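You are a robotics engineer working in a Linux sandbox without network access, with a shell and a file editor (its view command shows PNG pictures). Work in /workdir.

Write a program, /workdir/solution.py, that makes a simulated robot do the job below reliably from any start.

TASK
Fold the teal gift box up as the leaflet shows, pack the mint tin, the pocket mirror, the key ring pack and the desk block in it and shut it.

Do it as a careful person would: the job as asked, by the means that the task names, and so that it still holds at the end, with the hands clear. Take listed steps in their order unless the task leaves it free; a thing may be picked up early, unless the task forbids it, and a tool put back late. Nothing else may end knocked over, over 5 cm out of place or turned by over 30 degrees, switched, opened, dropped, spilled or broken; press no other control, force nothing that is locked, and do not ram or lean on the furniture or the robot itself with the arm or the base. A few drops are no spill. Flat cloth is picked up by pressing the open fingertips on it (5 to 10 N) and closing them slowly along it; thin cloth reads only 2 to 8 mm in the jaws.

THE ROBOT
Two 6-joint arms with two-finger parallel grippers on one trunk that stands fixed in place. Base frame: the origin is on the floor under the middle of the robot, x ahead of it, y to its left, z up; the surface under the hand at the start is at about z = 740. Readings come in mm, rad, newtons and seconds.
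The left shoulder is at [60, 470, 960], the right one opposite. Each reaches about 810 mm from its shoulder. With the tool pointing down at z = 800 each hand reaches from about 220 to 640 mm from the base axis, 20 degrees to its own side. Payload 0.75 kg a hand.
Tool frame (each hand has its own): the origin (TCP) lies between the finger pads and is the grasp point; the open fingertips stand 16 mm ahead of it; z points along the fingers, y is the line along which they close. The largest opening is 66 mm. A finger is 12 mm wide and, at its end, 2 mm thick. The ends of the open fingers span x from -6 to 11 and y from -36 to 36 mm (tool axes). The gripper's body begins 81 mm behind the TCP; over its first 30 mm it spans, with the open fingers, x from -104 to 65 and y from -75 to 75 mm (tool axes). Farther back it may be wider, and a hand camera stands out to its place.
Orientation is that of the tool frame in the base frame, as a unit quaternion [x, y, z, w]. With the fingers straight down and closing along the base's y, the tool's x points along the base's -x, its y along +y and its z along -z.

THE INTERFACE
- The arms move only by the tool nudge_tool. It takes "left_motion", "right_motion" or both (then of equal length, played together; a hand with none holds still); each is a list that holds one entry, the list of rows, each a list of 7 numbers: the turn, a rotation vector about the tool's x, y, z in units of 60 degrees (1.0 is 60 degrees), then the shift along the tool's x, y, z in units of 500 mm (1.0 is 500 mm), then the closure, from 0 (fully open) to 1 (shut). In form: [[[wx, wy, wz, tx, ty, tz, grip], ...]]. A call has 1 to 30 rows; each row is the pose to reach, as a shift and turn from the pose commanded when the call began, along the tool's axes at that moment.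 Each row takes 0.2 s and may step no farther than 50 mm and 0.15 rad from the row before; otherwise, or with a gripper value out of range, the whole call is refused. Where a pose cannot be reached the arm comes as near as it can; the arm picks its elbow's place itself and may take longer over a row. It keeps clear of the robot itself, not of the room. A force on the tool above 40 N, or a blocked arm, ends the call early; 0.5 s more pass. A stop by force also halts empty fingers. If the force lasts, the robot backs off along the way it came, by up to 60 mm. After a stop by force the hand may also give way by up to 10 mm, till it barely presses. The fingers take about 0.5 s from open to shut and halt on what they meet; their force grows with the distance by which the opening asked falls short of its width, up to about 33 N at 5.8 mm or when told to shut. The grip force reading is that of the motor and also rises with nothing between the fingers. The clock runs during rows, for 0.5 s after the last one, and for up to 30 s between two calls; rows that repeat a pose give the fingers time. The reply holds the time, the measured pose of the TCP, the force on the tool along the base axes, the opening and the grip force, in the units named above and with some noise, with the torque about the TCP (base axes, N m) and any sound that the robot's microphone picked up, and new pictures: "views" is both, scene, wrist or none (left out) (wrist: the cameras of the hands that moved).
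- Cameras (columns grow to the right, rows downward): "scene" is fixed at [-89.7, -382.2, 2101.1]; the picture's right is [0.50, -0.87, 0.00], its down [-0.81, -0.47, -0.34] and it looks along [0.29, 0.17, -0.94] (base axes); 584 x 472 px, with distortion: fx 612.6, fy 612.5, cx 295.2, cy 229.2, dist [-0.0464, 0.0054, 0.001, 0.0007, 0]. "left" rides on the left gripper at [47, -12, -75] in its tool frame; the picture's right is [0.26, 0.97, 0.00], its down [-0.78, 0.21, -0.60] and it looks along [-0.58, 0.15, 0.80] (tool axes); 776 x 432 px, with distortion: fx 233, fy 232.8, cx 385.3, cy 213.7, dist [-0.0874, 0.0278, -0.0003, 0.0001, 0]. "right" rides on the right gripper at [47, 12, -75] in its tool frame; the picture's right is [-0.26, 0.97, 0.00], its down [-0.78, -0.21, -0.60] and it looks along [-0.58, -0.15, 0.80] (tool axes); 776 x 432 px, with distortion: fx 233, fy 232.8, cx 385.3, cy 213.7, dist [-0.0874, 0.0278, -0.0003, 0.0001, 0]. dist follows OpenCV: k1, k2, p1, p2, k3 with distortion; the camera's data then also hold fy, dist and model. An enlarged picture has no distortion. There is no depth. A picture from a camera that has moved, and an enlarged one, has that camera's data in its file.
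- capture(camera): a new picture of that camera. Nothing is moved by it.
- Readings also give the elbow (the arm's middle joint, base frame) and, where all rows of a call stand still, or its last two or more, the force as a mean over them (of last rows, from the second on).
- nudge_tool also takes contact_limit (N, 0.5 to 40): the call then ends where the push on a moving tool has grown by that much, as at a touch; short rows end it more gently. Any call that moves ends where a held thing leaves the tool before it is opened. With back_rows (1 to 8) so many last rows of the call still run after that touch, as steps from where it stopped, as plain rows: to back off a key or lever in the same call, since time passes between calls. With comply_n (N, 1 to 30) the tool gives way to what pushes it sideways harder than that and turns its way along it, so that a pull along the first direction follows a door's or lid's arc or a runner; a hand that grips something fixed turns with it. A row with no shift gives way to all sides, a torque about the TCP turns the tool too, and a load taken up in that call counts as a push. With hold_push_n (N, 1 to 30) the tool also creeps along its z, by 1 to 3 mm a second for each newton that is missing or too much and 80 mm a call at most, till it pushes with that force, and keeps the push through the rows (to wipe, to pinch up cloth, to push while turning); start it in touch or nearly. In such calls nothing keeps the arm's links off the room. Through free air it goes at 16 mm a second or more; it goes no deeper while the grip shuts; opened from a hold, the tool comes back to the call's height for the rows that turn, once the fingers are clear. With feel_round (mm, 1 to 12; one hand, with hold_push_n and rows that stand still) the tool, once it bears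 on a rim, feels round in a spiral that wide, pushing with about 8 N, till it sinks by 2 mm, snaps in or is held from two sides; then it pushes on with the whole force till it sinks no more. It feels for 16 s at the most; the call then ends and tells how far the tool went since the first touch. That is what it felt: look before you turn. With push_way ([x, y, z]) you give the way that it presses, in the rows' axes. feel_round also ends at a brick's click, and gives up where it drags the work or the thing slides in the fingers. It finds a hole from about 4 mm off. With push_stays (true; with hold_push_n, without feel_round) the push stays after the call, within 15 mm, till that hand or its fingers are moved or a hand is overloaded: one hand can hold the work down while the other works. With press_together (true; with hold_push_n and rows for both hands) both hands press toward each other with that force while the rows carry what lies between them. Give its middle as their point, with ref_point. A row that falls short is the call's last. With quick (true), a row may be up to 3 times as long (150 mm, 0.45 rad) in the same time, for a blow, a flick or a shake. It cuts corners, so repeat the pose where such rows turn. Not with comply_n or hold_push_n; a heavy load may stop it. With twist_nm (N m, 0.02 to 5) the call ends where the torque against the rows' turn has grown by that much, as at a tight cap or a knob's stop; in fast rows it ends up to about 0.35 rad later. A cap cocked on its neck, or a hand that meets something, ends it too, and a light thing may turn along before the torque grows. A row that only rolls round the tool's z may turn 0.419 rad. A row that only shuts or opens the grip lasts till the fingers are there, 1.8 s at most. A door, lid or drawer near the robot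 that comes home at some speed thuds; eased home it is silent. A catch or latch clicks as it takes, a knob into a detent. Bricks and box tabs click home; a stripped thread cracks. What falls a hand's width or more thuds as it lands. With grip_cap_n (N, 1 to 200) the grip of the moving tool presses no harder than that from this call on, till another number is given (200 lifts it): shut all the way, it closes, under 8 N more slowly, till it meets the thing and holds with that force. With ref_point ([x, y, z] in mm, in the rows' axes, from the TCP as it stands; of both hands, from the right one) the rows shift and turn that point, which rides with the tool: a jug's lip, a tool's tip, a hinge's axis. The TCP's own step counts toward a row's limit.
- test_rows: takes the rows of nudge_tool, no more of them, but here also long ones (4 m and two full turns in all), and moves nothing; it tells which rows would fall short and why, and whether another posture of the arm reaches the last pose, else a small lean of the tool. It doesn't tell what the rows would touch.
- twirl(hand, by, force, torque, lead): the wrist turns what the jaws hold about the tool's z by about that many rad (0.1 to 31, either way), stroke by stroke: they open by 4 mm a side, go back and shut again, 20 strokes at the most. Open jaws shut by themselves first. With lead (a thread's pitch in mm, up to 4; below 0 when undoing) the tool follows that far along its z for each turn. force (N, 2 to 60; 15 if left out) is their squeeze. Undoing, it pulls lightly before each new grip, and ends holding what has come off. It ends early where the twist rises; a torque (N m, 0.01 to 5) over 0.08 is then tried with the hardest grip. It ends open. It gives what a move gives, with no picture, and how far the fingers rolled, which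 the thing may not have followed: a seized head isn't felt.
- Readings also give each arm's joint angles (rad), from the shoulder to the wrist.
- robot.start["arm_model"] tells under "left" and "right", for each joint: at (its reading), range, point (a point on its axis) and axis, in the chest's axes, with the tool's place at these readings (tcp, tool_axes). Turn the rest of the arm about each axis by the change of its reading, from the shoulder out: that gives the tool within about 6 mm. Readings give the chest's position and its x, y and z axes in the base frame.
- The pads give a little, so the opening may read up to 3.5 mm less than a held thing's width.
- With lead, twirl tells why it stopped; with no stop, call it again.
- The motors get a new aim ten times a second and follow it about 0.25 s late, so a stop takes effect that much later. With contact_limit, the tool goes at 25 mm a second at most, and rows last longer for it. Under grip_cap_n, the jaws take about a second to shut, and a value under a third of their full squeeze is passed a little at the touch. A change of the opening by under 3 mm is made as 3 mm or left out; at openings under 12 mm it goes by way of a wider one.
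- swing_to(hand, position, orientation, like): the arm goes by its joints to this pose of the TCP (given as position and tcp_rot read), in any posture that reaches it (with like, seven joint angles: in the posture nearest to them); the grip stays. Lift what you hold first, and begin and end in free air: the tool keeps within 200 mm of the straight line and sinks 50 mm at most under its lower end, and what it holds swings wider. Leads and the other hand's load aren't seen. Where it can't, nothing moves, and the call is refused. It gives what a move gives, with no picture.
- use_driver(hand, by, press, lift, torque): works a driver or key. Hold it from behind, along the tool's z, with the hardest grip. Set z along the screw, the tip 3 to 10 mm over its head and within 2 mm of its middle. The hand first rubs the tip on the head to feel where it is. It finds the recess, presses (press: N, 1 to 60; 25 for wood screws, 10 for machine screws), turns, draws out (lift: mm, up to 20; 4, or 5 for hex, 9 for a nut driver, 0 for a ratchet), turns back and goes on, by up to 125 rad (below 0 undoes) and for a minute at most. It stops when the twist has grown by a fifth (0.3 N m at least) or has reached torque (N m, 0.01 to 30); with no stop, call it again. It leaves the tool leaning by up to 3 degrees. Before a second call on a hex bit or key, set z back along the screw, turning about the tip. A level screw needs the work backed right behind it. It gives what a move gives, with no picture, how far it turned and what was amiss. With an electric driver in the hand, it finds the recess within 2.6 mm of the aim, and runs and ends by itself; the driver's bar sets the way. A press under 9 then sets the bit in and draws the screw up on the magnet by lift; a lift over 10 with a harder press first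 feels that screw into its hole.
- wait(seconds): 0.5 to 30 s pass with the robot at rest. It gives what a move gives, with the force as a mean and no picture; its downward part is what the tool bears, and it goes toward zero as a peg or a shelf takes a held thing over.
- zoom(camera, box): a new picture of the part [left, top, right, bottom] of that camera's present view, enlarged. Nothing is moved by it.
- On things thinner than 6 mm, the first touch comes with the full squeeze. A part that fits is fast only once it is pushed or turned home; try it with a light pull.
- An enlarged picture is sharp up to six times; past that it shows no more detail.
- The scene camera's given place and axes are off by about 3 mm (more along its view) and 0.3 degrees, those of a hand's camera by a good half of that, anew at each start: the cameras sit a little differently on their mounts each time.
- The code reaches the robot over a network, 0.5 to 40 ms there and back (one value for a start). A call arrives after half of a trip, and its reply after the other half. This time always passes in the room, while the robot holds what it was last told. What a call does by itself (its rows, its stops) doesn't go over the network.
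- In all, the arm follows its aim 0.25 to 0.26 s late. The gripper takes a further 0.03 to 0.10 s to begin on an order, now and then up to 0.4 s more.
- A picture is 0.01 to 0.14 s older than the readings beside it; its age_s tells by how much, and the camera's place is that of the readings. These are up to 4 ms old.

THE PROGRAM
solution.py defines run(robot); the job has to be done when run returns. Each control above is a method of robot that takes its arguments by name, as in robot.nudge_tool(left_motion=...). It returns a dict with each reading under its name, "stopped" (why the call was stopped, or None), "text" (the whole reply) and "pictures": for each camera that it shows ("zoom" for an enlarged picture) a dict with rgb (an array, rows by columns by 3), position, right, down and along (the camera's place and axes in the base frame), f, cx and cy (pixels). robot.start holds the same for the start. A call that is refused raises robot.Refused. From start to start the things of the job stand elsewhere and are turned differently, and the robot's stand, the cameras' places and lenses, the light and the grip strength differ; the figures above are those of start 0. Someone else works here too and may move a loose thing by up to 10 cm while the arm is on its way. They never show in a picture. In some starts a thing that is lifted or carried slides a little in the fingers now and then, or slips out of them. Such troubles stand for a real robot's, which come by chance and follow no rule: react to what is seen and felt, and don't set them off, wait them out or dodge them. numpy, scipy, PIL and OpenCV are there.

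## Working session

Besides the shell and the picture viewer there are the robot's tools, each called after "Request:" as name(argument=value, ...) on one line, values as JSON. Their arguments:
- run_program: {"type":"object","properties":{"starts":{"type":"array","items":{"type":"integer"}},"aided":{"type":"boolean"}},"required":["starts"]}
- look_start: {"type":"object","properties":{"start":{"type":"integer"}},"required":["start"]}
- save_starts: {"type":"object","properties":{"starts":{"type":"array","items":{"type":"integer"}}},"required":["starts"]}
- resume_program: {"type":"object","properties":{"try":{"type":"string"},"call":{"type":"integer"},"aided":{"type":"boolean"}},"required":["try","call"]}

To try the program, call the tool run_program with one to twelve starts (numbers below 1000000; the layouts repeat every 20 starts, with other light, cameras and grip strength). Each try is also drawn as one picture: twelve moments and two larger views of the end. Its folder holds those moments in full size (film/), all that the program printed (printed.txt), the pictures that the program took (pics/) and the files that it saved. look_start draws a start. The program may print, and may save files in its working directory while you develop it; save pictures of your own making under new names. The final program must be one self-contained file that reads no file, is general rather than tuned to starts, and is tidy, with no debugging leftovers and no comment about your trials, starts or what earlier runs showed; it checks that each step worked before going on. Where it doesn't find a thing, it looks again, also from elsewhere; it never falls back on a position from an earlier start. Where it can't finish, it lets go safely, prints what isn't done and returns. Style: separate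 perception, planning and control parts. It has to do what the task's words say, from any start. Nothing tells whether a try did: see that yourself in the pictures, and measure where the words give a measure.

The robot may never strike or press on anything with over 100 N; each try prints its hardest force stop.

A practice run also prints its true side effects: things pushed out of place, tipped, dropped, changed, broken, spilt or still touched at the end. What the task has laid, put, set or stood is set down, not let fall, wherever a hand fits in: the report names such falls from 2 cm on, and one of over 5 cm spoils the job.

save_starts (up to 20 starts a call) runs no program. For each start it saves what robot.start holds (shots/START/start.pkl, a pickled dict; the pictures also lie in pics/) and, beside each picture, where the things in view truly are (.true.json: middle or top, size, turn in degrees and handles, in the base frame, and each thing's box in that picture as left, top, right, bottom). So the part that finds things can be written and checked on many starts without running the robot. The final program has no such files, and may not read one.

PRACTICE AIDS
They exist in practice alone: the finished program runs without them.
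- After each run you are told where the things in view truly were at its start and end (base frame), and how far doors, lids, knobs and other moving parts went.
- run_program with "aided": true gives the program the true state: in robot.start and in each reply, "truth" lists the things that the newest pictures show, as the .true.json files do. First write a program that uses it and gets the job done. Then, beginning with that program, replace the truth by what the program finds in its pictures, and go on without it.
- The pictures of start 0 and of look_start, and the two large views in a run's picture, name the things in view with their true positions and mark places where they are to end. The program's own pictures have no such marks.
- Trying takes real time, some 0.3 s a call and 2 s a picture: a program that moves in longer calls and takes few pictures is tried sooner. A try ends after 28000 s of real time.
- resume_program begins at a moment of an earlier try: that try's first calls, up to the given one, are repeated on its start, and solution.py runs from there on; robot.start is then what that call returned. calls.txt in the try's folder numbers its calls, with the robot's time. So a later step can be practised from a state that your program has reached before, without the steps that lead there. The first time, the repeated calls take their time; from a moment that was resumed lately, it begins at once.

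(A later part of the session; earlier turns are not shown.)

Request:
run_program(starts=[0,3,7,13,14,17], aided=true)

```text
start 0: the program ran to its end; ended at 56 s after 46 calls; force stops 0; side effects: none; picture: runs/058_start0/film.png
truly, at the start (base frame, mm): teal gift box middle [296.0, -215.0, 741.0], turned -175.0 degrees; mint tin middle [404.0, 89.0, 752.0], turned 54.0 degrees; teal gift box inside top [296.0, -217.0, 743.0], turned -175.0 degrees; pocket mirror middle [372.0, 216.0, 752.0], turned 71.0 degrees; key ring pack middle [323.0, 151.0, 752.0], turned 48.0 degrees; desk block middle [453.0, 151.0, 752.0], turned 47.0 degrees; teal gift box front wall middle [285.0, -89.0, 741.0], turned to -0.0 degrees (shut 90.0, open 0.0); teal gift box wall top middle [283.0, -60.0, 741.0], turned to -0.0 degrees (shut 90.0, open 0.0); order tray middle [388.0, 152.0, 744.0], turned 51.0 degrees; teal gift box left front ear middle [406.0, -77.0, 741.0], turned to -0.0 degrees (shut 90.0, open 0.0); teal gift box inner wall middle [280.0, -33.0, 741.0], turned to 0.0 degrees (shut 90.0, open 0.0); teal gift box left side middle [417.0, -204.0, 741.0], turned to 0.0 degrees (shut 90.0, open 0.0); teal gift box right front ear middle [164.0, -99.0, 741.0], turned to -0.0 degrees (shut 90.0, open 0.0); teal gift box right side middle [175.0, -226.0, 741.0], turned to 0.0 degrees (shut 90.0, open 0.0); teal gift box back wall middle [307.0, -341.0, 741.0], turned to -0.0 degrees (shut 90.0, open 0.0); teal gift box left back ear middle [428.0, -330.0, 741.0], turned to 0.0 degrees (shut 90.0, open 0.0)
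truly, at the end (base frame, mm): teal gift box middle [296.0, -215.0, 741.0], turned -175.0 degrees; mint tin middle [404.0, 89.0, 752.0], turned 54.0 degrees; teal gift box inside top [296.0, -217.0, 743.0], turned -175.0 degrees; pocket mirror middle [372.0, 216.0, 752.0], turned 71.0 degrees; key ring pack middle [323.0, 151.0, 752.0], turned 48.0 degrees; desk block middle [453.0, 151.0, 752.0], turned 47.0 degrees; order tray middle [388.0, 152.0, 744.0], turned 51.0 degrees; teal gift box back wall middle [307.0, -341.0, 741.0], turned to -0.0 degrees (shut 90.0, open 0.0); teal gift box right back ear middle [186.0, -351.0, 741.0], turned to 0.0 degrees (shut 90.0, open 0.0); white printed t-shirt middle [436.0, 415.0, 764.0], its own corners (two of the hem, then the upper outer ends) [[429.0, 445.0, 741.0], [417.0, 423.0, 741.0], [460.0, 366.0, 741.0], [356.0, 431.0, 747.0]], the middle of its top edge [497.0, 416.0, 750.0], 23% lying open; teal gift box lid middle [318.0, -462.0, 741.0], turned to 0.0 degrees (shut 90.0, open 0.0); teal gift box left back ear middle [428.0, -330.0, 741.0], turned to 0.0 degrees (shut 90.0, open 0.0); teal gift box right side middle [175.0, -226.0, 741.0], turned to 0.0 degrees (shut 90.0, open 0.0); teal gift box right lid wing middle [207.0, -475.0, 741.0], turned to 0.0 degrees (shut 90.0, open 0.0); teal gift box left side middle [417.0, -204.0, 741.0], turned to 0.0 degrees (shut 90.0, open 0.0); teal gift box left lid wing middle [429.0, -456.0, 741.0], turned to 0.0 degrees (shut 90.0, open 0.0)
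truly, parts that move: teal gift box front wall turns from 90 (shut) to 0 (open) degrees: -0 at the start, -0 to -0 on the way, -0 at the end; teal gift box wall top turns from 90 (shut) to 0 (open) degrees: -0 at the start, -0 to -0 on the way, -0 at the end; teal gift box left front ear turns from 90 (shut) to 0 (open) degrees: -0 at the start, -0 to -0 on the way, -0 at the end; teal gift box inner wall turns from 90 (shut) to 0 (open) degrees: 0 at the start, 0 to 0 on the way, 0 at the end; teal gift box left side turns from 90 (shut) to 0 (open) degrees: 0 at the start, 0 to 0 on the way, 0 at the end; teal gift box right front ear turns from 90 (shut) to 0 (open) degrees: -0 at the start, -0 to -0 on the way, -0 at the end; teal gift box right side turns from 90 (shut) to 0 (open) degrees: 0 at the start, 0 to 0 on the way, 0 at the end; teal gift box back wall turns from 90 (shut) to 0 (open) degrees: -0 at the start, -0 to -0 on the way, -0 at the end

start 3: the program ran to its end; ended at 54 s after 46 calls; force stops 0; side effects: none; picture: runs/058_start3/film.png
truly, at the start (base frame, mm): teal gift box middle [319.0, -169.0, 741.0], turned 170.0 degrees; mint tin middle [349.0, 263.0, 752.0], turned -100.0 degrees; teal gift box inside top [318.0, -171.0, 743.0], turned 170.0 degrees; pocket mirror middle [431.0, 161.0, 752.0], turned -83.0 degrees; key ring pack middle [448.0, 241.0, 752.0], turned -106.0 degrees; desk block middle [330.0, 185.0, 752.0], turned -107.0 degrees; teal gift box front wall middle [340.0, -44.0, 741.0], turned to -0.0 degrees (shut 90.0, open 0.0); teal gift box wall top middle [345.0, -16.0, 741.0], turned to -0.0 degrees (shut 90.0, open 0.0); teal gift box inner wall middle [349.0, 11.0, 741.0],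 turned to 0.0 degrees (shut 90.0, open 0.0); teal gift box left front ear middle [460.0, -64.0, 741.0], turned to -0.0 degrees (shut 90.0, open 0.0); teal gift box right front ear middle [220.0, -23.0, 741.0], turned to -0.0 degrees (shut 90.0, open 0.0); teal gift box left side middle [439.0, -189.0, 741.0], turned to 0.0 degrees (shut 90.0, open 0.0); teal gift box right side middle [199.0, -149.0, 741.0], turned to 0.0 degrees (shut 90.0, open 0.0); order tray middle [390.0, 212.0, 744.0], turned -103.0 degrees; teal gift box back wall middle [297.0, -294.0, 741.0], turned to -0.0 degrees (shut 90.0, open 0.0); gift box leaflet middle [619.0, -211.0, 873.0], turned -88.0 degrees
truly, at the end (base frame, mm): teal gift box middle [319.0, -169.0, 741.0], turned 170.0 degrees; mint tin middle [349.0, 263.0, 752.0], turned -100.0 degrees; teal gift box inside top [318.0, -171.0, 743.0], turned 170.0 degrees; pocket mirror middle [431.0, 161.0, 752.0], turned -83.0 degrees; key ring pack middle [448.0, 241.0, 752.0], turned -106.0 degrees; desk block middle [330.0, 185.0, 752.0], turned -107.0 degrees; order tray middle [390.0, 212.0, 744.0], turned -103.0 degrees; teal gift box back wall middle [297.0, -294.0, 741.0], turned to -0.0 degrees (shut 90.0, open 0.0); teal gift box lid middle [277.0, -414.0, 741.0], turned to 0.0 degrees (shut 90.0, open 0.0); teal gift box left back ear middle [417.0, -314.0, 741.0], turned to 0.0 degrees (shut 90.0, open 0.0); teal gift box left lid wing middle [387.0, -436.0, 741.0], turned to 0.0 degrees (shut 90.0, open 0.0); teal gift box inner wall middle [349.0, 11.0, 741.0], turned to 0.0 degrees (shut 90.0, open 0.0); teal gift box right back ear middle [178.0, -273.0, 741.0], turned to 0.0 degrees (shut 90.0, open 0.0); teal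 gift box right lid wing middle [166.0, -398.0, 741.0], turned to 0.0 degrees (shut 90.0, open 0.0); teal gift box wall top middle [345.0, -16.0, 741.0], turned to -0.0 degrees (shut 90.0, open 0.0); white printed t-shirt middle [436.0, 465.0, 764.0], its own corners (two of the hem, then the upper outer ends) [[429.0, 495.0, 741.0], [417.0, 473.0, 741.0], [460.0, 416.0, 741.0], [356.0, 481.0, 747.0]], the middle of its top edge [497.0, 466.0, 750.0], 23% lying open
truly, parts that move: teal gift box front wall turns from 90 (shut) to 0 (open) degrees: -0 at the start, -0 to -0 on the way, -0 at the end; teal gift box wall top turns from 90 (shut) to 0 (open) degrees: -0 at the start, -0 to -0 on the way, -0 at the end; teal gift box inner wall turns from 90 (shut) to 0 (open) degrees: 0 at the start, 0 to 0 on the way, 0 at the end; teal gift box left front ear turns from 90 (shut) to 0 (open) degrees: -0 at the start, -0 to -0 on the way, -0 at the end; teal gift box right front ear turns from 90 (shut) to 0 (open) degrees: -0 at the start, -0 to -0 on the way, -0 at the end; teal gift box left side turns from 90 (shut) to 0 (open) degrees: 0 at the start, 0 to 0 on the way, 0 at the end; teal gift box right side turns from 90 (shut) to 0 (open) degrees: 0 at the start, 0 to 0 on the way, 0 at the end; teal gift box back wall turns from 90 (shut) to 0 (open) degrees: -0 at the start, -0 to -0 on the way, -0 at the end

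start 7: the program ran to its end; ended at 54 s after 46 calls; force stops 0; side effects: none; picture: runs/058_start7/film.png
truly, at the start (base frame, mm): teal gift box middle [307.0, -256.0, 741.0], turned 175.0 degrees; mint tin middle [449.0, 175.0, 752.0], turned 139.0 degrees; teal gift box inside top [307.0, -258.0, 743.0], turned 175.0 degrees; pocket mirror middle [319.0, 155.0, 752.0], turned 156.0 degrees; key ring pack middle [380.0, 100.0, 752.0], turned 133.0 degrees; desk block middle [391.0, 230.0, 752.0], turned 132.0 degrees; teal gift box left side middle [428.0, -267.0, 741.0], turned to 0.0 degrees (shut 90.0, open 0.0); teal gift box front wall middle [319.0, -130.0, 741.0], turned to -0.0 degrees (shut 90.0, open 0.0); teal gift box left front ear middle [440.0, -140.0, 741.0], turned to -0.0 degrees (shut 90.0, open 0.0); teal gift box wall top middle [321.0, -102.0, 741.0], turned to -0.0 degrees (shut 90.0, open 0.0); order tray middle [384.0, 165.0, 744.0], turned 136.0 degrees; teal gift box inner wall middle [324.0, -74.0, 741.0], turned to 0.0 degrees (shut 90.0, open 0.0); teal gift box right side middle [186.0, -245.0, 741.0], turned to 0.0 degrees (shut 90.0, open 0.0); teal gift box back wall middle [296.0, -383.0, 741.0], turned to -0.0 degrees (shut 90.0, open 0.0); teal gift box right front ear middle [198.0, -118.0, 741.0], turned to -0.0 degrees (shut 90.0, open 0.0); teal gift box left back ear middle [417.0, -393.0, 741.0], turned to 0.0 degrees (shut 90.0, open 0.0)
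truly, at the end (base frame, mm): teal gift box middle [307.0, -256.0, 741.0], turned 175.0 degrees; mint tin middle [449.0, 175.0, 752.0], turned 139.0 degrees; teal gift box inside top [307.0, -258.0, 743.0], turned 175.0 degrees; pocket mirror middle [319.0, 155.0, 752.0], turned 156.0 degrees; key ring pack middle [380.0, 100.0, 752.0], turned 133.0 degrees; desk block middle [391.0, 230.0, 752.0], turned 132.0 degrees; order tray middle [384.0, 165.0, 744.0], turned 136.0 degrees; teal gift box back wall middle [296.0, -383.0, 741.0], turned to -0.0 degrees (shut 90.0, open 0.0); white printed t-shirt middle [436.0, 415.0, 764.0], its own corners (two of the hem, then the upper outer ends) [[429.0, 445.0, 741.0], [417.0, 423.0, 741.0], [460.0, 366.0, 741.0], [356.0, 431.0, 747.0]], the middle of its top edge [497.0, 416.0, 750.0], 23% lying open; teal gift box left back ear middle [417.0, -393.0, 741.0], turned to 0.0 degrees (shut 90.0, open 0.0); teal gift box left side middle [428.0, -267.0, 741.0], turned to 0.0 degrees (shut 90.0, open 0.0); teal gift box right back ear middle [175.0, -371.0, 741.0], turned to 0.0 degrees (shut 90.0, open 0.0); teal gift box right side middle [186.0, -245.0, 741.0], turned to 0.0 degrees (shut 90.0, open 0.0); teal gift box lid middle [285.0, -504.0, 741.0], turned to 0.0 degrees (shut 90.0, open 0.0); teal gift box front wall middle [319.0, -130.0, 741.0], turned to -0.0 degrees (shut 90.0, open 0.0); teal gift box left lid wing middle [396.0, -517.0, 741.0], turned to 0.0 degrees (shut 90.0, open 0.0)
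truly, parts that move: teal gift box left side turns from 90 (shut) to 0 (open) degrees: 0 at the start, 0 to 0 on the way, 0 at the end; teal gift box front wall turns from 90 (shut) to 0 (open) degrees: -0 at the start, -0 to -0 on the way, -0 at the end; teal gift box left front ear turns from 90 (shut) to 0 (open) degrees: -0 at the start, -0 to -0 on the way, -0 at the end; teal gift box wall top turns from 90 (shut) to 0 (open) degrees: -0 at the start, -0 to -0 on the way, -0 at the end; teal gift box inner wall turns from 90 (shut) to 0 (open) degrees: 0 at the start, 0 to 0 on the way, 0 at the end; teal gift box right side turns from 90 (shut) to 0 (open) degrees: 0 at the start, 0 to 0 on the way, 0 at the end; teal gift box back wall turns from 90 (shut) to 0 (open) degrees: -0 at the start, -0 to -0 on the way, -0 at the end; teal gift box right front ear turns from 90 (shut) to 0 (open) degrees: -0 at the start, -0 to -0 on the way, -0 at the end

start 13: the program ran to its end; ended at 56 s after 46 calls; force stops 0; side effects: none; picture: runs/058_start13/film.png
truly, at the start (base frame, mm): teal gift box middle [417.0, -102.0, 741.0], turned 159.0 degrees; mint tin middle [398.0, 260.0, 752.0], turned -87.0 degrees; teal gift box inside top [416.0, -104.0, 743.0], turned 159.0 degrees; pocket mirror middle [502.0, 180.0, 752.0], turned -70.0 degrees; key ring pack middle [500.0, 262.0, 752.0], turned -93.0 degrees; desk block middle [398.0, 180.0, 752.0], turned -94.0 degrees; order tray middle [450.0, 220.0, 744.0], turned -90.0 degrees; teal gift box right front ear middle [349.0, 60.0, 741.0], turned to -0.0 degrees (shut 90.0, open 0.0); teal gift box inner wall middle [482.0, 69.0, 741.0], turned to 0.0 degrees (shut 90.0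, open 0.0); teal gift box right side middle [303.0, -59.0, 741.0], turned to 0.0 degrees (shut 90.0, open 0.0); teal gift box wall top middle [472.0, 43.0, 741.0], turned to -0.0 degrees (shut 90.0, open 0.0); teal gift box right back ear middle [259.0, -177.0, 741.0], turned to 0.0 degrees (shut 90.0, open 0.0); teal gift box back wall middle [372.0, -221.0, 741.0], turned to -0.0 degrees (shut 90.0, open 0.0); teal gift box front wall middle [462.0, 16.0, 741.0], turned to -0.0 degrees (shut 90.0, open 0.0); teal gift box left side middle [531.0, -145.0, 741.0], turned to 0.0 degrees (shut 90.0, open 0.0); teal gift box left back ear middle [486.0, -263.0, 741.0], turned to 0.0 degrees (shut 90.0, open 0.0)
truly, at the end (base frame, mm): teal gift box middle [417.0, -102.0, 741.0], turned 159.0 degrees; mint tin middle [398.0, 260.0, 752.0], turned -87.0 degrees; teal gift box inside top [416.0, -104.0, 743.0], turned 159.0 degrees; pocket mirror middle [502.0, 180.0, 752.0], turned -70.0 degrees; key ring pack middle [500.0, 262.0, 752.0], turned -93.0 degrees; desk block middle [398.0, 180.0, 752.0], turned -94.0 degrees; order tray middle [450.0, 220.0, 744.0], turned -90.0 degrees; teal gift box lid middle [329.0, -334.0, 741.0], turned to 0.0 degrees (shut 90.0, open 0.0); teal gift box right front ear middle [349.0, 60.0, 741.0], turned to -0.0 degrees (shut 90.0, open 0.0); teal gift box inner wall middle [482.0, 69.0, 741.0], turned to 0.0 degrees (shut 90.0, open 0.0); teal gift box right lid wing middle [223.0, -298.0, 741.0], turned to 0.0 degrees (shut 90.0, open 0.0); teal gift box lid flap middle [287.0, -444.0, 741.0], turned to 0.0 degrees (shut 90.0, open 0.0); teal gift box wall top middle [472.0, 43.0, 741.0], turned to -0.0 degrees (shut 90.0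, open 0.0); teal gift box back wall middle [372.0, -221.0, 741.0], turned to -0.0 degrees (shut 90.0, open 0.0); teal gift box left lid wing middle [432.0, -377.0, 741.0], turned to 0.0 degrees (shut 90.0, open 0.0); teal gift box front wall middle [462.0, 16.0, 741.0], turned to -0.0 degrees (shut 90.0, open 0.0)
truly, parts that move: teal gift box right front ear turns from 90 (shut) to 0 (open) degrees: -0 at the start, -0 to -0 on the way, -0 at the end; teal gift box inner wall turns from 90 (shut) to 0 (open) degrees: 0 at the start, 0 to 0 on the way, 0 at the end; teal gift box right side turns from 90 (shut) to 0 (open) degrees: 0 at the start, 0 to 0 on the way, 0 at the end; teal gift box wall top turns from 90 (shut) to 0 (open) degrees: -0 at the start, -0 to -0 on the way, -0 at the end; teal gift box right back ear turns from 90 (shut) to 0 (open) degrees: 0 at the start, 0 to 0 on the way, 0 at the end; teal gift box back wall turns from 90 (shut) to 0 (open) degrees: -0 at the start, -0 to -0 on the way, -0 at the end; teal gift box front wall turns from 90 (shut) to 0 (open) degrees: -0 at the start, -0 to -0 on the way, -0 at the end; teal gift box left side turns from 90 (shut) to 0 (open) degrees: 0 at the start, 0 to 0 on the way, 0 at the end

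start 14: the program ran to its end; ended at 928 s after 475 calls; force stops 1, the hardest at 48 N; side effects: none; picture: runs/058_start14/film.png
truly, at the start (base frame, mm): teal gift box middle [384.0, -36.0, 741.0], turned -177.0 degrees; mint tin middle [348.0, 310.0, 752.0], turned -87.0 degrees; teal gift box inside top [384.0, -37.0, 743.0], turned -177.0 degrees; pocket mirror middle [452.0, 230.0, 752.0], turned -70.0 degrees; key ring pack middle [450.0, 312.0, 752.0], turned -93.0 degrees; desk block middle [348.0, 230.0, 752.0], turned -94.0 degrees; teal gift box right side middle [263.0, -41.0, 741.0], turned to 0.0 degrees (shut 90.0, open 0.0); teal gift box right front ear middle [257.0, 86.0, 741.0], turned to -0.0 degrees (shut 90.0, open 0.0); teal gift box front wall middle [379.0, 91.0, 741.0], turned to -0.0 degrees (shut 90.0, open 0.0); teal gift box right back ear middle [269.0, -167.0, 741.0], turned to 0.0 degrees (shut 90.0, open 0.0); order tray middle [400.0, 270.0, 744.0], turned -90.0 degrees; teal gift box wall top middle [377.0, 119.0, 741.0], turned to -0.0 degrees (shut 90.0, open 0.0); white printed t-shirt middle [486.0, 566.0, 764.0], its own corners (two of the hem, then the upper outer ends) [[479.0, 595.0, 741.0], [467.0, 573.0, 741.0], [509.0, 516.0, 741.0], [405.0, 582.0, 747.0]], the middle of its top edge [547.0, 566.0, 750.0], 23% lying open; teal gift box back wall middle [390.0, -162.0, 741.0], turned to -0.0 degrees (shut 90.0, open 0.0); teal gift box inner wall middle [376.0, 147.0, 741.0], turned to 0.0 degrees (shut 90.0, open 0.0); teal gift box left side middle [506.0, -30.0, 741.0], turned to 0.0 degrees (shut 90.0, open 0.0)
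truly, at the end (base frame, mm): teal gift box middle [375.0, 149.0, 757.0], turned 168.0 degrees; mint tin middle [348.0, 310.0, 752.0], turned -87.0 degrees; teal gift box inside top [375.0, 147.0, 758.0], turned 168.0 degrees; key ring pack middle [450.0, 312.0, 752.0], turned -93.0 degrees; teal gift box lid flap middle [297.0, -207.0, 743.0], turned to 0.8 degrees (shut 90.0, open 0.0); teal gift box lid middle [322.0, -93.0, 743.0], turned to 3.0 degrees (shut 90.0, open 0.0); teal gift box left lid wing middle [430.0, -120.0, 742.0], turned to 1.2 degrees (shut 90.0, open 0.0); teal gift box right lid wing middle [212.0, -72.0, 745.0], turned to 0.5 degrees (shut 90.0, open 0.0); teal gift box right front ear middle [330.0, 258.0, 794.0], turned to 85.9 degrees (shut 90.0, open 0.0); teal gift box inner wall middle [398.0, 250.0, 822.0], turned to 75.3 degrees (shut 90.0, open 0.0); teal gift box wall top middle [403.0, 273.0, 813.0], turned to 34.1 degrees (shut 90.0, open 0.0); teal gift box front wall middle [400.0, 261.0, 788.0], turned to 52.3 degrees (shut 90.0, open 0.0); teal gift box back wall middle [348.0, 26.0, 745.0], turned to 2.8 degrees (shut 90.0, open 0.0); teal gift box left back ear middle [421.0, 26.0, 770.0], turned to 68.6 degrees (shut 90.0, open 0.0); teal gift box right side middle [280.0, 167.0, 783.0], turned to 88.0 degrees (shut 90.0, open 0.0); teal gift box right back ear middle [284.0, 59.0, 773.0], turned to 74.4 degrees (shut 90.0, open 0.0)
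truly, parts that move: teal gift box right side turns from 90 (shut) to 0 (open) degrees: 0 at the start, 0 to 150.2 on the way, 88 at the end; teal gift box right front ear turns from 90 (shut) to 0 (open) degrees: -0 at the start, -43.1 to 142.1 on the way, 85.9 at the end; teal gift box front wall turns from 90 (shut) to 0 (open) degrees: -0 at the start, -0.1 to 91.5 on the way, 52.3 at the end; teal gift box right back ear turns from 90 (shut) to 0 (open) degrees: 0 at the start, -43.1 to 131.9 on the way, 74.4 at the end; teal gift box wall top turns from 90 (shut) to 0 (open) degrees: -0 at the start, -0.1 to 60.6 on the way, 34.1 at the end; teal gift box back wall turns from 90 (shut) to 0 (open) degrees: -0 at the start, -0.6 to 2.8 on the way, 2.8 at the end; teal gift box inner wall turns from 90 (shut) to 0 (open) degrees: 0 at the start, 0 to 126.6 on the way, 75.3 at the end; teal gift box left side turns from 90 (shut) to 0 (open) degrees: 0 at the start, 0 to 152.6 on the way, 88 at the end

start 17: the program ran to its end; ended at 55 s after 46 calls; force stops 0; side effects: none; picture: runs/058_start17/film.png
truly, at the start (base frame, mm): teal gift box middle [373.0, -258.0, 741.0], turned -179.0 degrees; mint tin middle [383.0, 142.0, 752.0], turned -105.0 degrees; teal gift box inside top [373.0, -260.0, 743.0], turned -179.0 degrees; pocket mirror middle [457.0, 33.0, 752.0], turned -88.0 degrees; key ring pack middle [481.0, 112.0, 752.0], turned -111.0 degrees; desk block middle [358.0, 65.0, 752.0], turned -112.0 degrees; teal gift box right side middle [251.0, -261.0, 741.0], turned to 0.0 degrees (shut 90.0, open 0.0); order tray middle [420.0, 87.0, 744.0], turned -108.0 degrees; teal gift box front wall middle [370.0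, -132.0, 741.0], turned to -0.0 degrees (shut 90.0, open 0.0); teal gift box back wall middle [376.0, -385.0, 741.0], turned to -0.0 degrees (shut 90.0, open 0.0); teal gift box inner wall middle [368.0, -75.0, 741.0], turned to 0.0 degrees (shut 90.0, open 0.0); teal gift box right front ear middle [248.0, -134.0, 741.0], turned to -0.0 degrees (shut 90.0, open 0.0); teal gift box wall top middle [369.0, -103.0, 741.0], turned to -0.0 degrees (shut 90.0, open 0.0); teal gift box left side middle [495.0, -255.0, 741.0], turned to 0.0 degrees (shut 90.0, open 0.0); teal gift box right back ear middle [255.0, -388.0, 741.0], turned to 0.0 degrees (shut 90.0, open 0.0); teal gift box left front ear middle [491.0, -128.0, 741.0], turned to -0.0 degrees (shut 90.0, open 0.0)
truly, at the end (base frame, mm): teal gift box middle [373.0, -258.0, 741.0], turned -179.0 degrees; mint tin middle [383.0, 142.0, 752.0], turned -105.0 degrees; teal gift box inside top [373.0, -260.0, 743.0], turned -179.0 degrees; pocket mirror middle [457.0, 33.0, 752.0], turned -88.0 degrees; key ring pack middle [481.0, 112.0, 752.0], turned -111.0 degrees; desk block middle [358.0, 65.0, 752.0], turned -112.0 degrees; order tray middle [420.0, 87.0, 744.0], turned -108.0 degrees; white printed t-shirt middle [486.0, 365.0, 764.0], its own corners (two of the hem, then the upper outer ends) [[479.0, 395.0, 741.0], [467.0, 373.0, 741.0], [510.0, 316.0, 741.0], [406.0, 381.0, 747.0]], the middle of its top edge [547.0, 366.0, 750.0], 23% lying open; teal gift box right back ear middle [255.0, -388.0, 741.0], turned to 0.0 degrees (shut 90.0, open 0.0); teal gift box right side middle [251.0, -261.0, 741.0], turned to 0.0 degrees (shut 90.0, open 0.0); teal gift box back wall middle [376.0, -385.0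, 741.0], turned to -0.0 degrees (shut 90.0, open 0.0); teal gift box right lid wing middle [268.0, -513.0, 741.0], turned to 0.0 degrees (shut 90.0, open 0.0); teal gift box lid middle [379.0, -506.0, 741.0], turned to 0.0 degrees (shut 90.0, open 0.0); teal gift box right front ear middle [248.0, -134.0, 741.0], turned to -0.0 degrees (shut 90.0, open 0.0); teal gift box left back ear middle [498.0, -381.0, 741.0], turned to 0.0 degrees (shut 90.0, open 0.0); teal gift box left side middle [495.0, -255.0, 741.0], turned to 0.0 degrees (shut 90.0, open 0.0)
truly, parts that move: teal gift box right side turns from 90 (shut) to 0 (open) degrees: 0 at the start, 0 to 0 on the way, 0 at the end; teal gift box front wall turns from 90 (shut) to 0 (open) degrees: -0 at the start, -0 to -0 on the way, -0 at the end; teal gift box back wall turns from 90 (shut) to 0 (open) degrees: -0 at the start, -0 to -0 on the way, -0 at the end; teal gift box inner wall turns from 90 (shut) to 0 (open) degrees: 0 at the start, 0 to 0 on the way, 0 at the end; teal gift box right front ear turns from 90 (shut) to 0 (open) degrees: -0 at the start, -0 to -0 on the way, -0 at the end; teal gift box wall top turns from 90 (shut) to 0 (open) degrees: -0 at the start, -0 to -0 on the way, -0 at the end; teal gift box left side turns from 90 (shut) to 0 (open) degrees: 0 at the start, 0 to 0 on the way, 0 at the end; teal gift box right back ear turns from 90 (shut) to 0 (open) degrees: 0 at the start, 0 to 0 on the way, 0 at the end
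```

```bash
cd /workdir && for s in 0 3 7 13 17; do grep -h -E "^cal|STOP|CKPT" runs/058_start$s/out.txt | cut -c1-220; done; cut -c1-170 runs/058_start14/out.txt
```

```text
cal n=12 l[-0.9 0.2 -0.2 -1.2 1.9 2.0][1.1 1.3 6.4] r[0.9 -0.1 -0.2 1.0 -3.5 -3.6][-0.0 0.9 -0.9] scene[6.7 -1.8 0.0] res[1.7 1.5 0.6]
CKPT find_blank call 40 t 47 wall 101 cpu 9
cal n=12 l[0.5 -0.3 0.4 -2.8 0.7 0.0][2.0 0.9 1.0] r[-0.5 -0.2 -0.4 3.3 -0.4 -1.7][-0.2 -0.8 0.0] scene[10.9 0.3 0.0] res[1.3 0.7 0.8]
CKPT find_blank call 40 t 46 wall 100 cpu 8
cal n=12 l[-0.7 0.1 -0.2 3.1 0.7 -5.9][-0.3 -0.1 1.1] r[-1.0 0.2 -0.2 0.5 2.4 -2.2][1.5 0.0 1.6] scene[-4.0 -0.3 0.0] res[2.4 2.1 1.2]
CKPT find_blank call 40 t 46 wall 101 cpu 8
cal n=12 l[2.7 0.3 -0.6 -5.4 -2.6 -1.1][-0.3 0.1 -3.0] r[-1.4 -0.4 0.5 2.0 0.1 -0.1][0.7 0.4 -2.4] scene[-5.1 -6.0 0.0] res[1.0 0.7 0.5]
CKPT find_blank call 40 t 47 wall 101 cpu 9
cal n=12 l[1.3 0.4 -0.4 -3.0 -0.6 3.2][0.2 1.8 0.6] r[0.8 0.2 -0.1 -2.9 0.6 -0.7][0.4 0.1 -3.3] scene[-0.9 -3.7 0.0] res[1.2 1.2 1.0]
CKPT find_blank call 40 t 47 wall 102 cpu 8
cal n=12 l[-1.1 -0.6 0.9 2.9 -0.5 0.3][-0.1 2.4 -2.7] r[0.4 0.0 0.1 -0.6 -0.6 -1.5][1.2 -0.6 -1.7] scene[-5.3 1.2 0.0] res[1.2 0.8 0.8]
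CKPT find_blank call 40 t 46 wall 101 cpu 8
  c48 survey pock 0.55 [-6 -2 10] desk 0.47 [0 0 4] mint 0.47 [-4 -2 -3] key  0.46 [-6 0 3]
  c50 near pock 0.76 [-3 0 10]
  c52 near desk 0.63 [-3 -1 1]
  c54 near mint 0.61 [-2 0 1]
  c56 near key  0.54 [-3 0 1]
CKPT probe call 57 t 74 wall 158 cpu 11
t92 c66 r [359 -188 180] e[-1.3 0.9 -0.0] z0.1 [166, 443] ls=9(0!) lfe=-4(0!) lbe=12(0!)
t112 c75 r [347 -214 179] e[-1.0 0.6 -0.1] z0.1 [142, 440] ls=11(0!) lfe=-4(0!) lbe=10(0!)
t135 c85 r [348 -215 179] e[0.1 -1.1 -0.2] z-1.2 [141, 445] ls=11 lbe=6(0!)
t157 c95 r [340 -215 178] e[-0.8 0.1 -0.2] z-0.8 [103, 474] ls=28(31!) lbe=3(0!)
  TEXT 101 ['stopped in row 2 (right hand): the force on the tool passed its limit at 48 N (the readings are from after the stop); the commande']
  STOP c101 ['fold_flap', 'pinch_and_roll', 'move'] stopped in row 2 (right hand): the force on the tool passed 
t185 c108 r [309 -210 179] e[-0.5 0.3 0.0] z0.0 [58, 228] ls=78 lbe=-1
t187 c111 r [309 -211 179] e[-0.5 -0.2 -0.0] z-0.9 [76, 202] 
t197 c117 r [339 -220 178] e[-1.4 -0.4 -0.0] z-1.5 [95, 386] ls=76 lbe=-2
  TEXT 120 ['stopped in row 30 (right hand): the held thing left the tool; the commanded pose is now the measured one']
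t224 c126 r [333 -220 179] e[-0.5 -0.2 0.0] z-1.0 [86, 326] ls=90 lfe=-22 lbe=-18(-22!)
CKPT fold_far_side call 126 t 224 wall 576 cpu 17
t226 c129 r [333 -220 179] e[-0.7 -1.1 0.0] z-1.5 [95, 298] lbe=-18(-22!)
t236 c135 r [389 -219 173] e[-0.5 -1.4 -0.0] z-0.9 [156, 369] rs=1
t254 c145 r [389 -219 173] e[-0.5 -1.2 -0.0] z-0.9 [144, 374] rs=1(3!) rfe=1
t288 c158 r [394 -220 173] e[-0.5 -0.9 -0.1] z-1.4 [112, 335] rs=24 rbe=10(1!)
t312 c167 r [394 -217 173] e[0.2 -1.1 -0.1] z-1.0 [106, 335] rs=79 rbe=10(-0!)
  TEXT 171 ['stopped in row 4 (right hand): the held thing left the tool; the commanded pose is now the measured one']
  TEXT 172 ['stopped in row 5 (right hand): the held thing left the tool; the commanded pose is now the measured one']
t342 c178 r [402 -216 172] e[0.2 -1.0 0.3] z-1.1 [167, 344] rs=88 rfe=-22 rbe=10(-22!)
CKPT fold_near_side call 178 t 342 wall 924 cpu 23
t345 c182 r [401 -215 172] e[-0.5 -0.3 0.3] z-0.3 [85, 308] rbe=10(-22!)
t356 c188 r [369 -210 180] e[0.1 -0.3 0.1] z-1.2 [174, 328] rfe=-23 rbe=10(-22!)
t371 c195 r [369 -219 176] e[-0.2 -0.1 0.4] z-1.8 [328, 336] rfe=62 rbe=10(-22!)
t386 c202 r [367 -219 176] e[-0.7 0.5 0.2] z-1.5 [285, 378] rfe=82 rbe=10(-22!)
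t389 c205 r [368 -218 176] e[-0.3 1.8 0.1] z-1.2 [233, 325] lfe=-22
t404 c212 r [364 -224 177] e[-1.2 0.8 0.2] z-1.0 [105, 302] lfe=54
t419 c219 r [365 -227 177] e[-0.9 -0.2 0.4] z-0.7 [133, 350] lfe=73
t433 c226 r [368 -228 176] e[-0.6 -0.1 0.4] z-0.8 [105, 352] lfe=79
t437 c229 r [369 -229 176] e[-0.3 -0.2 0.1] z-0.9 [68, 341] rbe=9(-22!)
t447 c235 r [370 -209 180] e[-0.6 1.5 0.3] z1.1 [90, 351] rbe=9(-22!) lbe=-22
t462 c242 r [370 -209 180] e[-0.3 1.0 -0.1] z0.4 [69, 323] rbe=10(-22!) lbe=54
t476 c249 r [375 -204 179] e[-0.7 1.2 0.2] z-0.2 [93, 337] rbe=9(-22!) lbe=67
t479 c252 r [376 -205 179] e[0.4 0.1 -0.0] z-0.8 [170, 349] rbe=-22
t495 c259 r [376 -203 179] e[-0.1 0.5 0.1] z-0.9 [232, 427] rbe=51
t509 c266 r [376 -199 179] e[-0.5 1.5 0.2] z-1.2 [213, 410] rbe=72(76!)
CKPT fold_ears call 266 t 509 wall 1419 cpu 32
t512 c269 r [374 -200 179] e[-2.1 0.6 0.2] z-2.6 [118, 333] wt=-1 iw=1
t545 c282 r [373 -212 180] e[-1.4 0.3 0.4] z-2.3 [85, 262] wt=4(-0!) iw=18(24!)
t567 c292 r [373 -213 180] e[-1.9 0.6 -0.0] z-2.0 [99, 279] wt=6(1!) iw=43(48!)
t591 c301 r [372 -222 180] e[-0.7 0.8 0.3] z-1.9 [90, 246] wt=11(6!) iw=56(60!)
t595 c304 r [373 -224 180] e[-0.3 -0.5 0.1] z-0.9 [70, 301] wt=12(6!) iw=56(60!)
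t606 c310 r [328 -203 180] e[-0.4 -0.9 -0.1] z-0.0 [64, 375] fw=-2 wt=11(6!) iw=59 rs=86 ls=88
t612 c314 l [328 -202 180] e[-0.7 -0.3 0.4] z-0.8 [153, 308] fw=-1 wt=7 iw=61 rs=86 ls=87
t634 c323 l [330 -200 180] e[-0.2 0.2 0.2] z-0.1 [127, 285] fw=51 wt=8(6!) iw=58 rs=84 ls=83
CKPT raise_front call 324 t 638 wall 1822 cpu 37
t640 c327 r [330 -200 180] e[-0.9 -0.0 0.1] z-0.9 [68, 197] 
t651 c333 r [333 -142 180] e[-1.1 -1.6 0.3] z0.1 [64, 293] fw=49 wt=44(6!) iw=74(60!) rs=84 ls=83
t656 c337 l [335 -140 181] e[1.3 0.6 0.7] z1.9 [193, 267] fw=50 wt=12(6!) iw=55(60!) rs=84 ls=83
  TEXT 355 ['stopped in row 8 (left hand): the held thing left the tool; the commanded pose is now the measured one']
t708 c359 r [376 1 164] e[-7.1 -50.0 -1.5] z0.5 [14, 79] wt=12(34!) iw=56 rs=77 ls=98 rfe=81(86!)
t712 c362 r [383 50 166] e[0.1 -1.7 -0.0] z-1.2 [148, 249] fw=0(52!) wt=12(34!) iw=56(75!) rfe=81(86!)
t725 c368 r [334 -136 180] e[-0.8 -1.4 0.1] z0.0 [59, 309] fw=53 wt=42(34!) iw=72(75!) rs=86 ls=88 lfe=81(86!)
t731 c372 l [337 -134 181] e[2.0 -0.6 0.5] z2.4 [154, 270] fw=53 wt=41(34!) iw=68(75!) rs=85 ls=89 lfe=81(86!)
  TEXT 377 ['stopped in row 30 (left hand): the held thing left the tool; the commanded pose is now the measured one']
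  TEXT 390 ['heard: thud']
t782 c393 r [371 -23 168] e[1.4 0.8 -0.2] z0.7 [58, 241] fw=55 wt=40 iw=70 rs=85(88!) ls=88
t786 c396 r [370 -25 168] e[0.5 -0.3 0.0] z-1.1 [147, 218] wt=40(34!) iw=69(75!) rfe=81(86!) lfe=81(86!)
t797 c402 r [336 -139 181] e[-0.4 -1.3 0.0] z0.1 [65, 301] fw=53 wt=42(34!) iw=72(75!) rs=86 ls=88 lfe=81(86!)
t804 c406 l [337 -137 181] e[0.9 0.7 0.3] z1.4 [147, 277] fw=54 wt=41(34!) iw=68(75!) rs=86 ls=88 lfe=81(86!)
t854 c427 r [337 -137 181] e[-0.8 -1.8 0.1] z-0.2 [65, 319] fw=54 wt=41(34!) iw=72(75!) rs=88 ls=88 rfe=81(86!) lfe=81(86!)
t856 c430 r [337 -137 181] e[-0.7 -1.4 0.1] z-0.2 [65, 320] fw=54 wt=42(34!) iw=72(75!) rs=88 ls=88 rfe=81(86!) lfe=82(86!)
t863 c434 l [338 -135 181] e[0.0 0.8 0.1] z1.3 [133, 280] fw=54 wt=41(34!) iw=68(75!) rs=88 ls=88 rfe=81(86!) lfe=82(86!)
  TEXT 440 ['stopped in row 8 (left hand): the held thing left the tool; the commanded pose is now the measured one']
  TEXT 453 ['heard: thud']
t914 c456 r [338 -135 181] e[-37.2 -283.7 13.7] z-0.3 [1, 26] fw=54 wt=41(34!) iw=68(75!) rs=88 ls=88 rfe=81(86!)
  STOP c456 ['lock_front', 'look_at_front', 'dev_look'] the box is not seen clearly
t917 c460 r [338 -135 181] e[-37.2 -283.7 13.7] z0.4 [2, 25] fw=54 wt=41(34!) iw=68(75!) rs=88 ls=88 rfe=81(86!)
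  STOP c460 ['lock_front', 'get_under_front', 'look_at_front'] the box is not seen clearly
t920 c465 r [338 -135 181] e[-37.2 -283.7 13.7] z0.2 [2, 26] fw=54 wt=41(34!) iw=68(75!) rs=88 ls=88 rfe=81(86!)
  STOP c465 ['lock_front', 'look_at_front', 'dev_look'] the box is not seen clearly
t923 c469 r [338 -135 181] e[-37.2 -283.7 13.7] z0.2 [2, 28] fw=54 wt=41(34!) iw=68(75!) rs=88 ls=88 rfe=81(86!)
  STOP c469 ['lock_front', 'get_under_front', 'look_at_front'] the box is not seen clearly
t926 c474 r [338 -135 181] e[-37.2 -283.7 13.7] z0.3 [3, 28] fw=54 wt=41(34!) iw=68(75!) rs=88 ls=88 rfe=81(86!)
  STOP c474 ['lock_front', 'look_at_front', 'dev_look'] the box is not seen clearly
FAILED the tabs of the front wall do not click
end wall 2803
```

```bash
cd /workdir && awk '{n=substr($1,2)+0} n>=333 && n<=358 || n>=372 && n<=392 || n>=406 && n<=426 || n>=93 && n<=103' runs/058_start14/trace.txt | cut -c1-170; ls runs/058_start14/pics | tail -30 | tr '\n' ' '
```

```text
c93 fold_flap/travel r e[-0.1 0.2 0.2] F[-5 -2 -0] w65.5 s0
c96 pinch_and_roll/approach_flap r e[-0.8 0.9 -0.9] F[-0 0 1] w58.3 s0
c97 approach_flap/trim r e[-1.0 -0.9 -1.6] F[3 2 -2] w58.3 s0
c98 fold_flap/pinch_and_roll r e[1.4 -2.7 -0.4] F[6 2 21] w2.2 s27
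c99 fold_flap/pinch_and_roll r e[-0.6 0.3 -1.0] F[1 0 2] w2.5 s27
c101 fold_flap/pinch_and_roll r e[0.0 0.0 0.0] F[0 -0 2] w2.2 s27
c102 guard/withdraw r e[0.7 0.9 4.5] F[2 2 -3] w13.0 s2
c103 guard/withdraw r e[0.2 1.4 3.9] F[3 2 -3] w13.0 s1
c334 lock_front/get_under_front r e[-0.7 -4.0 1.0] F[-5 -7 27] w0.0 s4
c335 get_under_front/travel l e[-0.5 -0.1 -1.7] F[-1 4 1] w65.5 s0
c338 lock_front/get_under_front l e[-0.8 0.5 -1.2] F[-2 4 2] w65.5 s0
c339 get_under_front/trim l e[-1.1 -1.0 -0.4] F[-3 3 2] w65.5 s0
c340 lock_front/work_front l e[-0.9 -2.7 4.7] F[-2 8 1] w65.9 s1 r e[0.1 -2.8 1.0] F[-6 -10 25] w0.0 s4
c341 lock_front/trim l e[-0.5 -2.8 4.3] F[-3 11 5] w65.9 s1
c343 lock_front/work_front l e[0.5 -8.1 26.5] F[-3 5 19] w28.4 s26 r e[0.8 -2.6 0.9] F[-3 -5 26] w0.0 s4
c344 lock_front/work_front l e[0.7 -6.1 12.8] F[-0 -1 9] w22.0 s10 r e[0.7 -2.3 1.0] F[-3 -3 28] w0.0 s4
c345 _run_code/lock_front r e[0.9 -1.1 -1.2] F[0 -0 -2] w0.0 s4
c346 press_tabs/travel r e[-0.6 -0.7 -1.6] F[-4 -3 0] w0.0 s4
c347 lock_front/press_tabs r e[-0.8 -0.5 -2.5] F[1 -0 2] w0.0 s3
c348 press_tabs/trim r e[-1.4 0.1 -1.2] F[1 -0 -2] w0.0 s4
c349 lock_front/press_tabs r e[-14.9 -11.2 -30.6] F[3 5 11] w0.0 s4
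c350 lock_front/press_tabs l e[-4.4 3.2 -8.2] F[-2 -2 10] w8.6 s11
c351 lock_front/press_tabs l e[-4.3 2.9 -4.1] F[-2 -1 21] w9.0 s11
c353 lock_front/press_tabs r e[0.8 -1.0 -0.7] F[4 2 -1] w0.0 s4
c354 _run_code/lock_front l e[0.8 3.2 -5.2] F[-1 0 -2] w34.9 s3
c356 park/travel l e[2.9 0.2 4.1] F[3 -2 1] w33.5 s0
c357 lock_front/travel r e[0.1 2.2 -2.2] F[3 1 -2] w0.0 s4
c373 lock_front/get_under_front l e[4.4 -2.6 6.2] F[-3 2 2] w65.5 s0
c374 get_under_front/trim l e[3.1 -1.7 2.2] F[1 -0 2] w65.5 s0
c375 lock_front/work_front l e[2.8 -2.5 3.9] F[-3 9 0] w65.9 s1 r e[-1.3 0.3 0.9] F[-7 -12 30] w0.0 s0
c376 lock_front/trim l e[2.4 -2.7 3.4] F[1 6 4] w65.9 s2
c378 lock_front/work_front l e[3.3 -1.5 9.0] F[3 -3 3] w17.3 s6 r e[-0.6 0.8 1.0] F[-4 -3 18] w0.0 s0
c379 lock_front/work_front l e[3.1 -0.4 5.9] F[2 0 2] w9.0 s10 r e[-0.6 0.8 1.0] F[-3 -1 18] w0.0 s0
c380 _run_code/lock_front r e[4.2 1.3 5.0] F[0 -1 -2] w0.0 s0
c381 press_tabs/travel r e[0.7 1.1 7.2] F[-4 -3 0] w0.0 s0
c382 lock_front/press_tabs r e[1.4 2.4 7.3] F[1 1 1] w0.0 s0
c383 press_tabs/trim r e[0.7 0.4 0.7] F[-1 -1 1] w0.0 s0
c384 lock_front/press_tabs r e[-11.3 -11.5 -27.7] F[2 4 12] w0.0 s0
c385 lock_front/press_tabs l e[-1.1 0.1 -2.0] F[-1 2 12] w8.6 s11
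c386 lock_front/press_tabs l e[-1.7 -0.0 -4.4] F[2 -5 16] w8.6 s11
c388 lock_front/press_tabs r e[1.5 0.6 0.7] F[3 2 -1] w0.0 s0
c389 _run_code/lock_front l e[-0.1 1.0 2.3] F[0 0 -3] w34.2 s2
c390 park/travel l e[-4.6 -2.6 -2.2] F[3 -3 0] w33.8 s0
c391 lock_front/travel r e[1.5 1.4 1.6] F[3 2 -2] w0.0 s0
c407 lock_front/get_under_front l e[-1.5 -0.8 2.2] F[-2 4 2] w65.9 s0
c408 get_under_front/trim l e[-1.5 -0.9 1.1] F[-3 3 1] w65.9 s0
c409 lock_front/work_front l e[-0.8 -3.5 4.6] F[-2 8 0] w65.9 s1 r e[0.6 -1.4 0.9] F[-5 -11 26] w0.0 s4
c410 lock_front/trim l e[-0.8 -3.5 4.5] F[0 1 2] w65.9 s1
c412 lock_front/work_front l e[1.4 -2.6 8.3] F[-0 -1 4] w17.3 s10 r e[1.1 -1.3 1.2] F[-2 -7 26] w0.0 s4
c413 lock_front/work_front l e[1.7 -1.0 4.1] F[1 -3 4] w8.6 s10 r e[1.1 -1.2 1.3] F[-2 -2 23] w0.0 s4
c414 _run_code/lock_front r e[2.5 0.3 1.9] F[-1 -0 -3] w0.0 s4
c415 press_tabs/travel r e[0.4 0.4 0.6] F[-4 -3 1] w0.0 s4
c416 lock_front/press_tabs r e[-0.5 2.1 0.6] F[0 0 1] w0.0 s4
c417 press_tabs/trim r e[0.9 -0.5 -0.7] F[-1 -1 2] w0.0 s4
c418 lock_front/press_tabs r e[-12.0 -12.8 -28.5] F[2 4 12] w0.0 s4
c419 lock_front/press_tabs l e[-1.7 0.0 -3.9] F[-1 -2 11] w8.6 s11
c420 lock_front/press_tabs l e[-2.0 0.2 -4.4] F[-0 -3 17] w9.0 s12
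c422 lock_front/press_tabs r e[1.0 -1.0 0.3] F[4 2 -1] w0.0 s4
c423 _run_code/lock_front l e[2.2 1.1 -0.9] F[-1 0 -2] w35.3 s0
c424 park/travel l e[-2.5 0.5 -3.7] F[2 -2 1] w35.3 s0
c425 lock_front/travel r e[0.7 0.8 0.4] F[3 2 -2] w0.0 s4
479_zoom.json 479_zoom.png 481_right.json 481_right.png 482_zoom.json 482_zoom.png 486_left.json 486_left.png 487_zoom.json 487_zoom.png 509_right.json 509_right.png 510_zoom.json 510_zoom.png 513_right.json 513_right.png 514_zoom.json 514_zoom.png 518_right.json 518_right.png 519_zoom.json 519_zoom.png 522_right.json 522_right.png 523_zoom.json 523_zoom.png 527_right.json 527_right.png 528_zoom.json 528_zoom.png 
```

```bash
cd /workdir && grep -n "def st_try" -A48 runs/044_start10/solution.py | cut -c1-220; cat runs/044_start10/out.txt | tail -32 | cut -c1-220
```

```text
1176:def st_try(self):
1177-    left = self.hands['left']; right = self.hands['right']
1178-    self.carry(335, -140, 180)
1179-    sign = self.choose('left', (1, -1), lambda sign: FrontWall(self.box, sign).raise_wall())
1180-    hold = Hold(self.box, (30, 45), self.box.direction(Y))
1181-    self.rig.travel('right', hold.above().tool, 0, height=90)
1182-    self.rig.move(right=hold.take())
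1183-    self.rig.travel('left', FrontWall(self.box, sign, 70).entry(90).tool, MAX_OPENING)
1184-    self.look('left')
1185-    plan = FrontWall(self.box, sign, 70)
1186-    self.rig.move(left=[plan.entry(70), plan.entry(8), plan.entry(8)], grip_cap_n=200)
1187-    self.rig.trim('left')
1188-    N = ['front wall', 'wall top', 'inner wall', 'left side', 'right side']
1189-    def play(steps, trims=0, show=True, **k):
1190-        self.rig.move(left=steps, right=[hold.press(-0.5 * step.wrench[:3] * [1, 1, 0]) for step in steps], **k)
1191-        for _ in range(trims):
1192-            if gap(left.tool, left.aimed_tool)[0] > 2.5: self.rig.trim('left')
1193-        if show:
1194-            log('   L', left.tool[:3, 3] - left.aimed_tool[:3, 3], np.degrees(left.joints - left.aim), left.force, 'w', left.width, left.squeeze); self.dev_angle(N, 'left')
1195-    play(plan.scoop() + plan.raise_wall(), 1)
1196-    steps = plan.roll_over()
1197-    play(steps[:6]); play(steps[6:8]); play(steps[8:])
1198-    play([plan.step((1.5, 24), 0, 9.4, (0, -6), 0, rows=4)] * 3, grip_cap_n=12)
1199-    self.rig.move(right=hold.leave())
1200-    R = tool_axes(self.box.direction([1, .3, 0]), self.box.direction(Y), 28)
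1201-    self.rig.travel('right', fingertip(self.box.point(-84, -96, 100), R).tool, 0, height=110)
1202-    self.look('right')
1203-    p = self.box.point(-84, -96, 56)
1204-    self.rig.move(right=[fingertip(p + 6 * UP, R, rows=3)] * 2); self.rig.trim('right')
1205-    def show(f): log('   R', f, right.tool[:3, 3] - right.aimed_tool[:3, 3], right.force, 'L', left.tool[:3, 3] - left.aimed_tool[:3, 3], left.force, left.width, left.squeeze); self.dev_angle(N, 'right')
1206-    for f in (16, 26, 34, 40):
1207-        try: self.rig.move(right=[fingertip(p - f / 12 * UP, R, push=-f * UP, rows=3)] * 2)
1208-        except Stopped as e: log(e); break
1209-        show(f)
1210-    for z, f in ((18, 20), (10, 28)):
1211-        self.rig.move(left=[plan.step((1.5, z), 0, 9.4, (0, -f), 0, rows=4)] * 2); show(0)
1212-    self.rig.move(right=[fingertip(p + 5 * UP, R, rows=5), fingertip(p + 50 * UP, R), fingertip(p + 80 * UP + self.box.direction(Y) * 150, R)])
1213-    self.rig.move(left=[plan.step((1.5, 16), 0, 9.4, (0, 0), 0, rows=4)] + plan.leave()[1:]); self.dev_angle(N, 'left')
1214-    self.park('right'); self.park('left')
1215-STAGES = [('front', None), ('try', st_try)]
resumed /workdir/runs/040_start10/ck_front.pkl
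t684 c370 box [ 334.3 -138.3] 180.1 fw=52 wt=29 iw=72 rs=88 ls=87 rfe=86 lfe=85 rbe=75 lbe=73
   L [-1.9 -2.5  4.1] [ 0.2 -0.3 -0.1  0.5  0.2 -0.8] [0.4 3.6 3.7] w 66.0 0.1
    c375 [90.5, 28.8, 71.9, 86.7, 87.1] [335.0, -138.0, 741.0] -180.0
   L [-2.4  2.8 -8.4] [ 0.1  0.3  1.2  0.2 -1.  -0. ] [-1.9  7.   2.5] w 41.1 0.1
    c377 [88.5, 35.1, 89.2, 86.7, 87.1] [335.0, -137.0, 741.0] -180.0
   L [ -4.1   4.9 -13.7] [ 0.2  0.5  1.7 -0.1 -1.5  0.4] [ 1.  -3.1  2. ] w 33.0 1.1
    c379 [88.9, 42.0, 110.8, 86.9, 87.1] [335.0, -137.0, 741.0] -180.0
   L [-4.3  3.3 -9.1] [ 0.3  0.4  1.1  0.1 -0.8 -0.4] [ 2.  -9.9 -1.8] w 16.2 2.2
    c381 [90.5, 50.1, 122.1, 87.5, 87.5] [335.0, -137.0, 741.0] -180.0
   L [ -3.8   4.3 -15.6] [ 0.3  0.9  1.5 -0.1 -1.7 -0.3] [  5.8 -16.1  -7.6] w 8.4 15.6
    c383 [90.5, 58.8, 120.6, 87.8, 87.8] [335.0, -135.0, 743.0] 180.0
t708 c386 box [ 336.3 -131.8] 179.7 fw=90 wt=60 iw=120 bw=1 rs=88 ls=88 rfe=90 lfe=90 rbe=75 lbe=73
   R 16 [-1.7  0.7  1.2] [-1.9 -2.7 18.5] L [ -2.8   9.7 -10.9] [-0.1 -0.2 -3.9] 8.4 16.1
    c390 [90.5, 60.6, 118.9, 88.0, 88.0] [335.0, -130.0, 746.0] 180.0
   R 26 [-1.4  0.9  2.1] [-1.5 -3.  23.7] L [ -2.6  10.  -10.6] [ 0.4  0.4 -3.3] 8.4 16.0
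    c392 [90.5, 61.0, 118.6, 88.0, 88.0] [336.0, -130.0, 746.0] 180.0
   R 34 [-1.2  0.8  2.6] [-0.4 -1.6 30.3] L [ -2.4  10.1 -10.4] [-0.4 -0.7 -3.2] 8.4 15.9
    c394 [90.4, 61.6, 118.0, 88.0, 88.0] [336.0, -130.0, 746.0] 180.0
   R 40 [-1.1  0.4  2.8] [ 0.9  0.4 33.8] L [ -2.2  10.2 -10.1] [ 0.  -0.3 -3.7] 8.4 15.6
    c396 [90.3, 63.6, 116.1, 88.1, 88.1] [336.0, -130.0, 746.0] 180.0
  TEXT 397 ['heard: click, click']
   R 0 [-3.1 -2.  -1.3] [ 0.1 -0.8 32.3] L [ -2.6  10.7 -13.4] [-2.5  2.4  9.8] 8.7 16.2
    c398 [90.5, 80.7, 99.8, 88.8, 88.8] [335.0, -129.0, 741.0] 179.0
   R 0 [-2.9 -2.1 -2.1] [ 1.5  0.4 31.6] L [-2.3 10.3 -7. ] [-5.4 10.2 22.4] 8.7 16.9
    c400 [90.5, 85.8, 94.7, 89.0, 89.0] [335.0, -129.0, 741.0] 179.0
    c403 [89.5, 84.1, 95.0, 89.0, 89.0] [338.0, -135.0, 742.0] 180.0
box [ 338.1 -134.8] 179.6 fw=90 wt=60 iw=120 rs=89 ls=89 rfe=90 lfe=90 rbe=75 lbe=73
CKPT try call 406 t 734.4 wall 171
end wall 171
```

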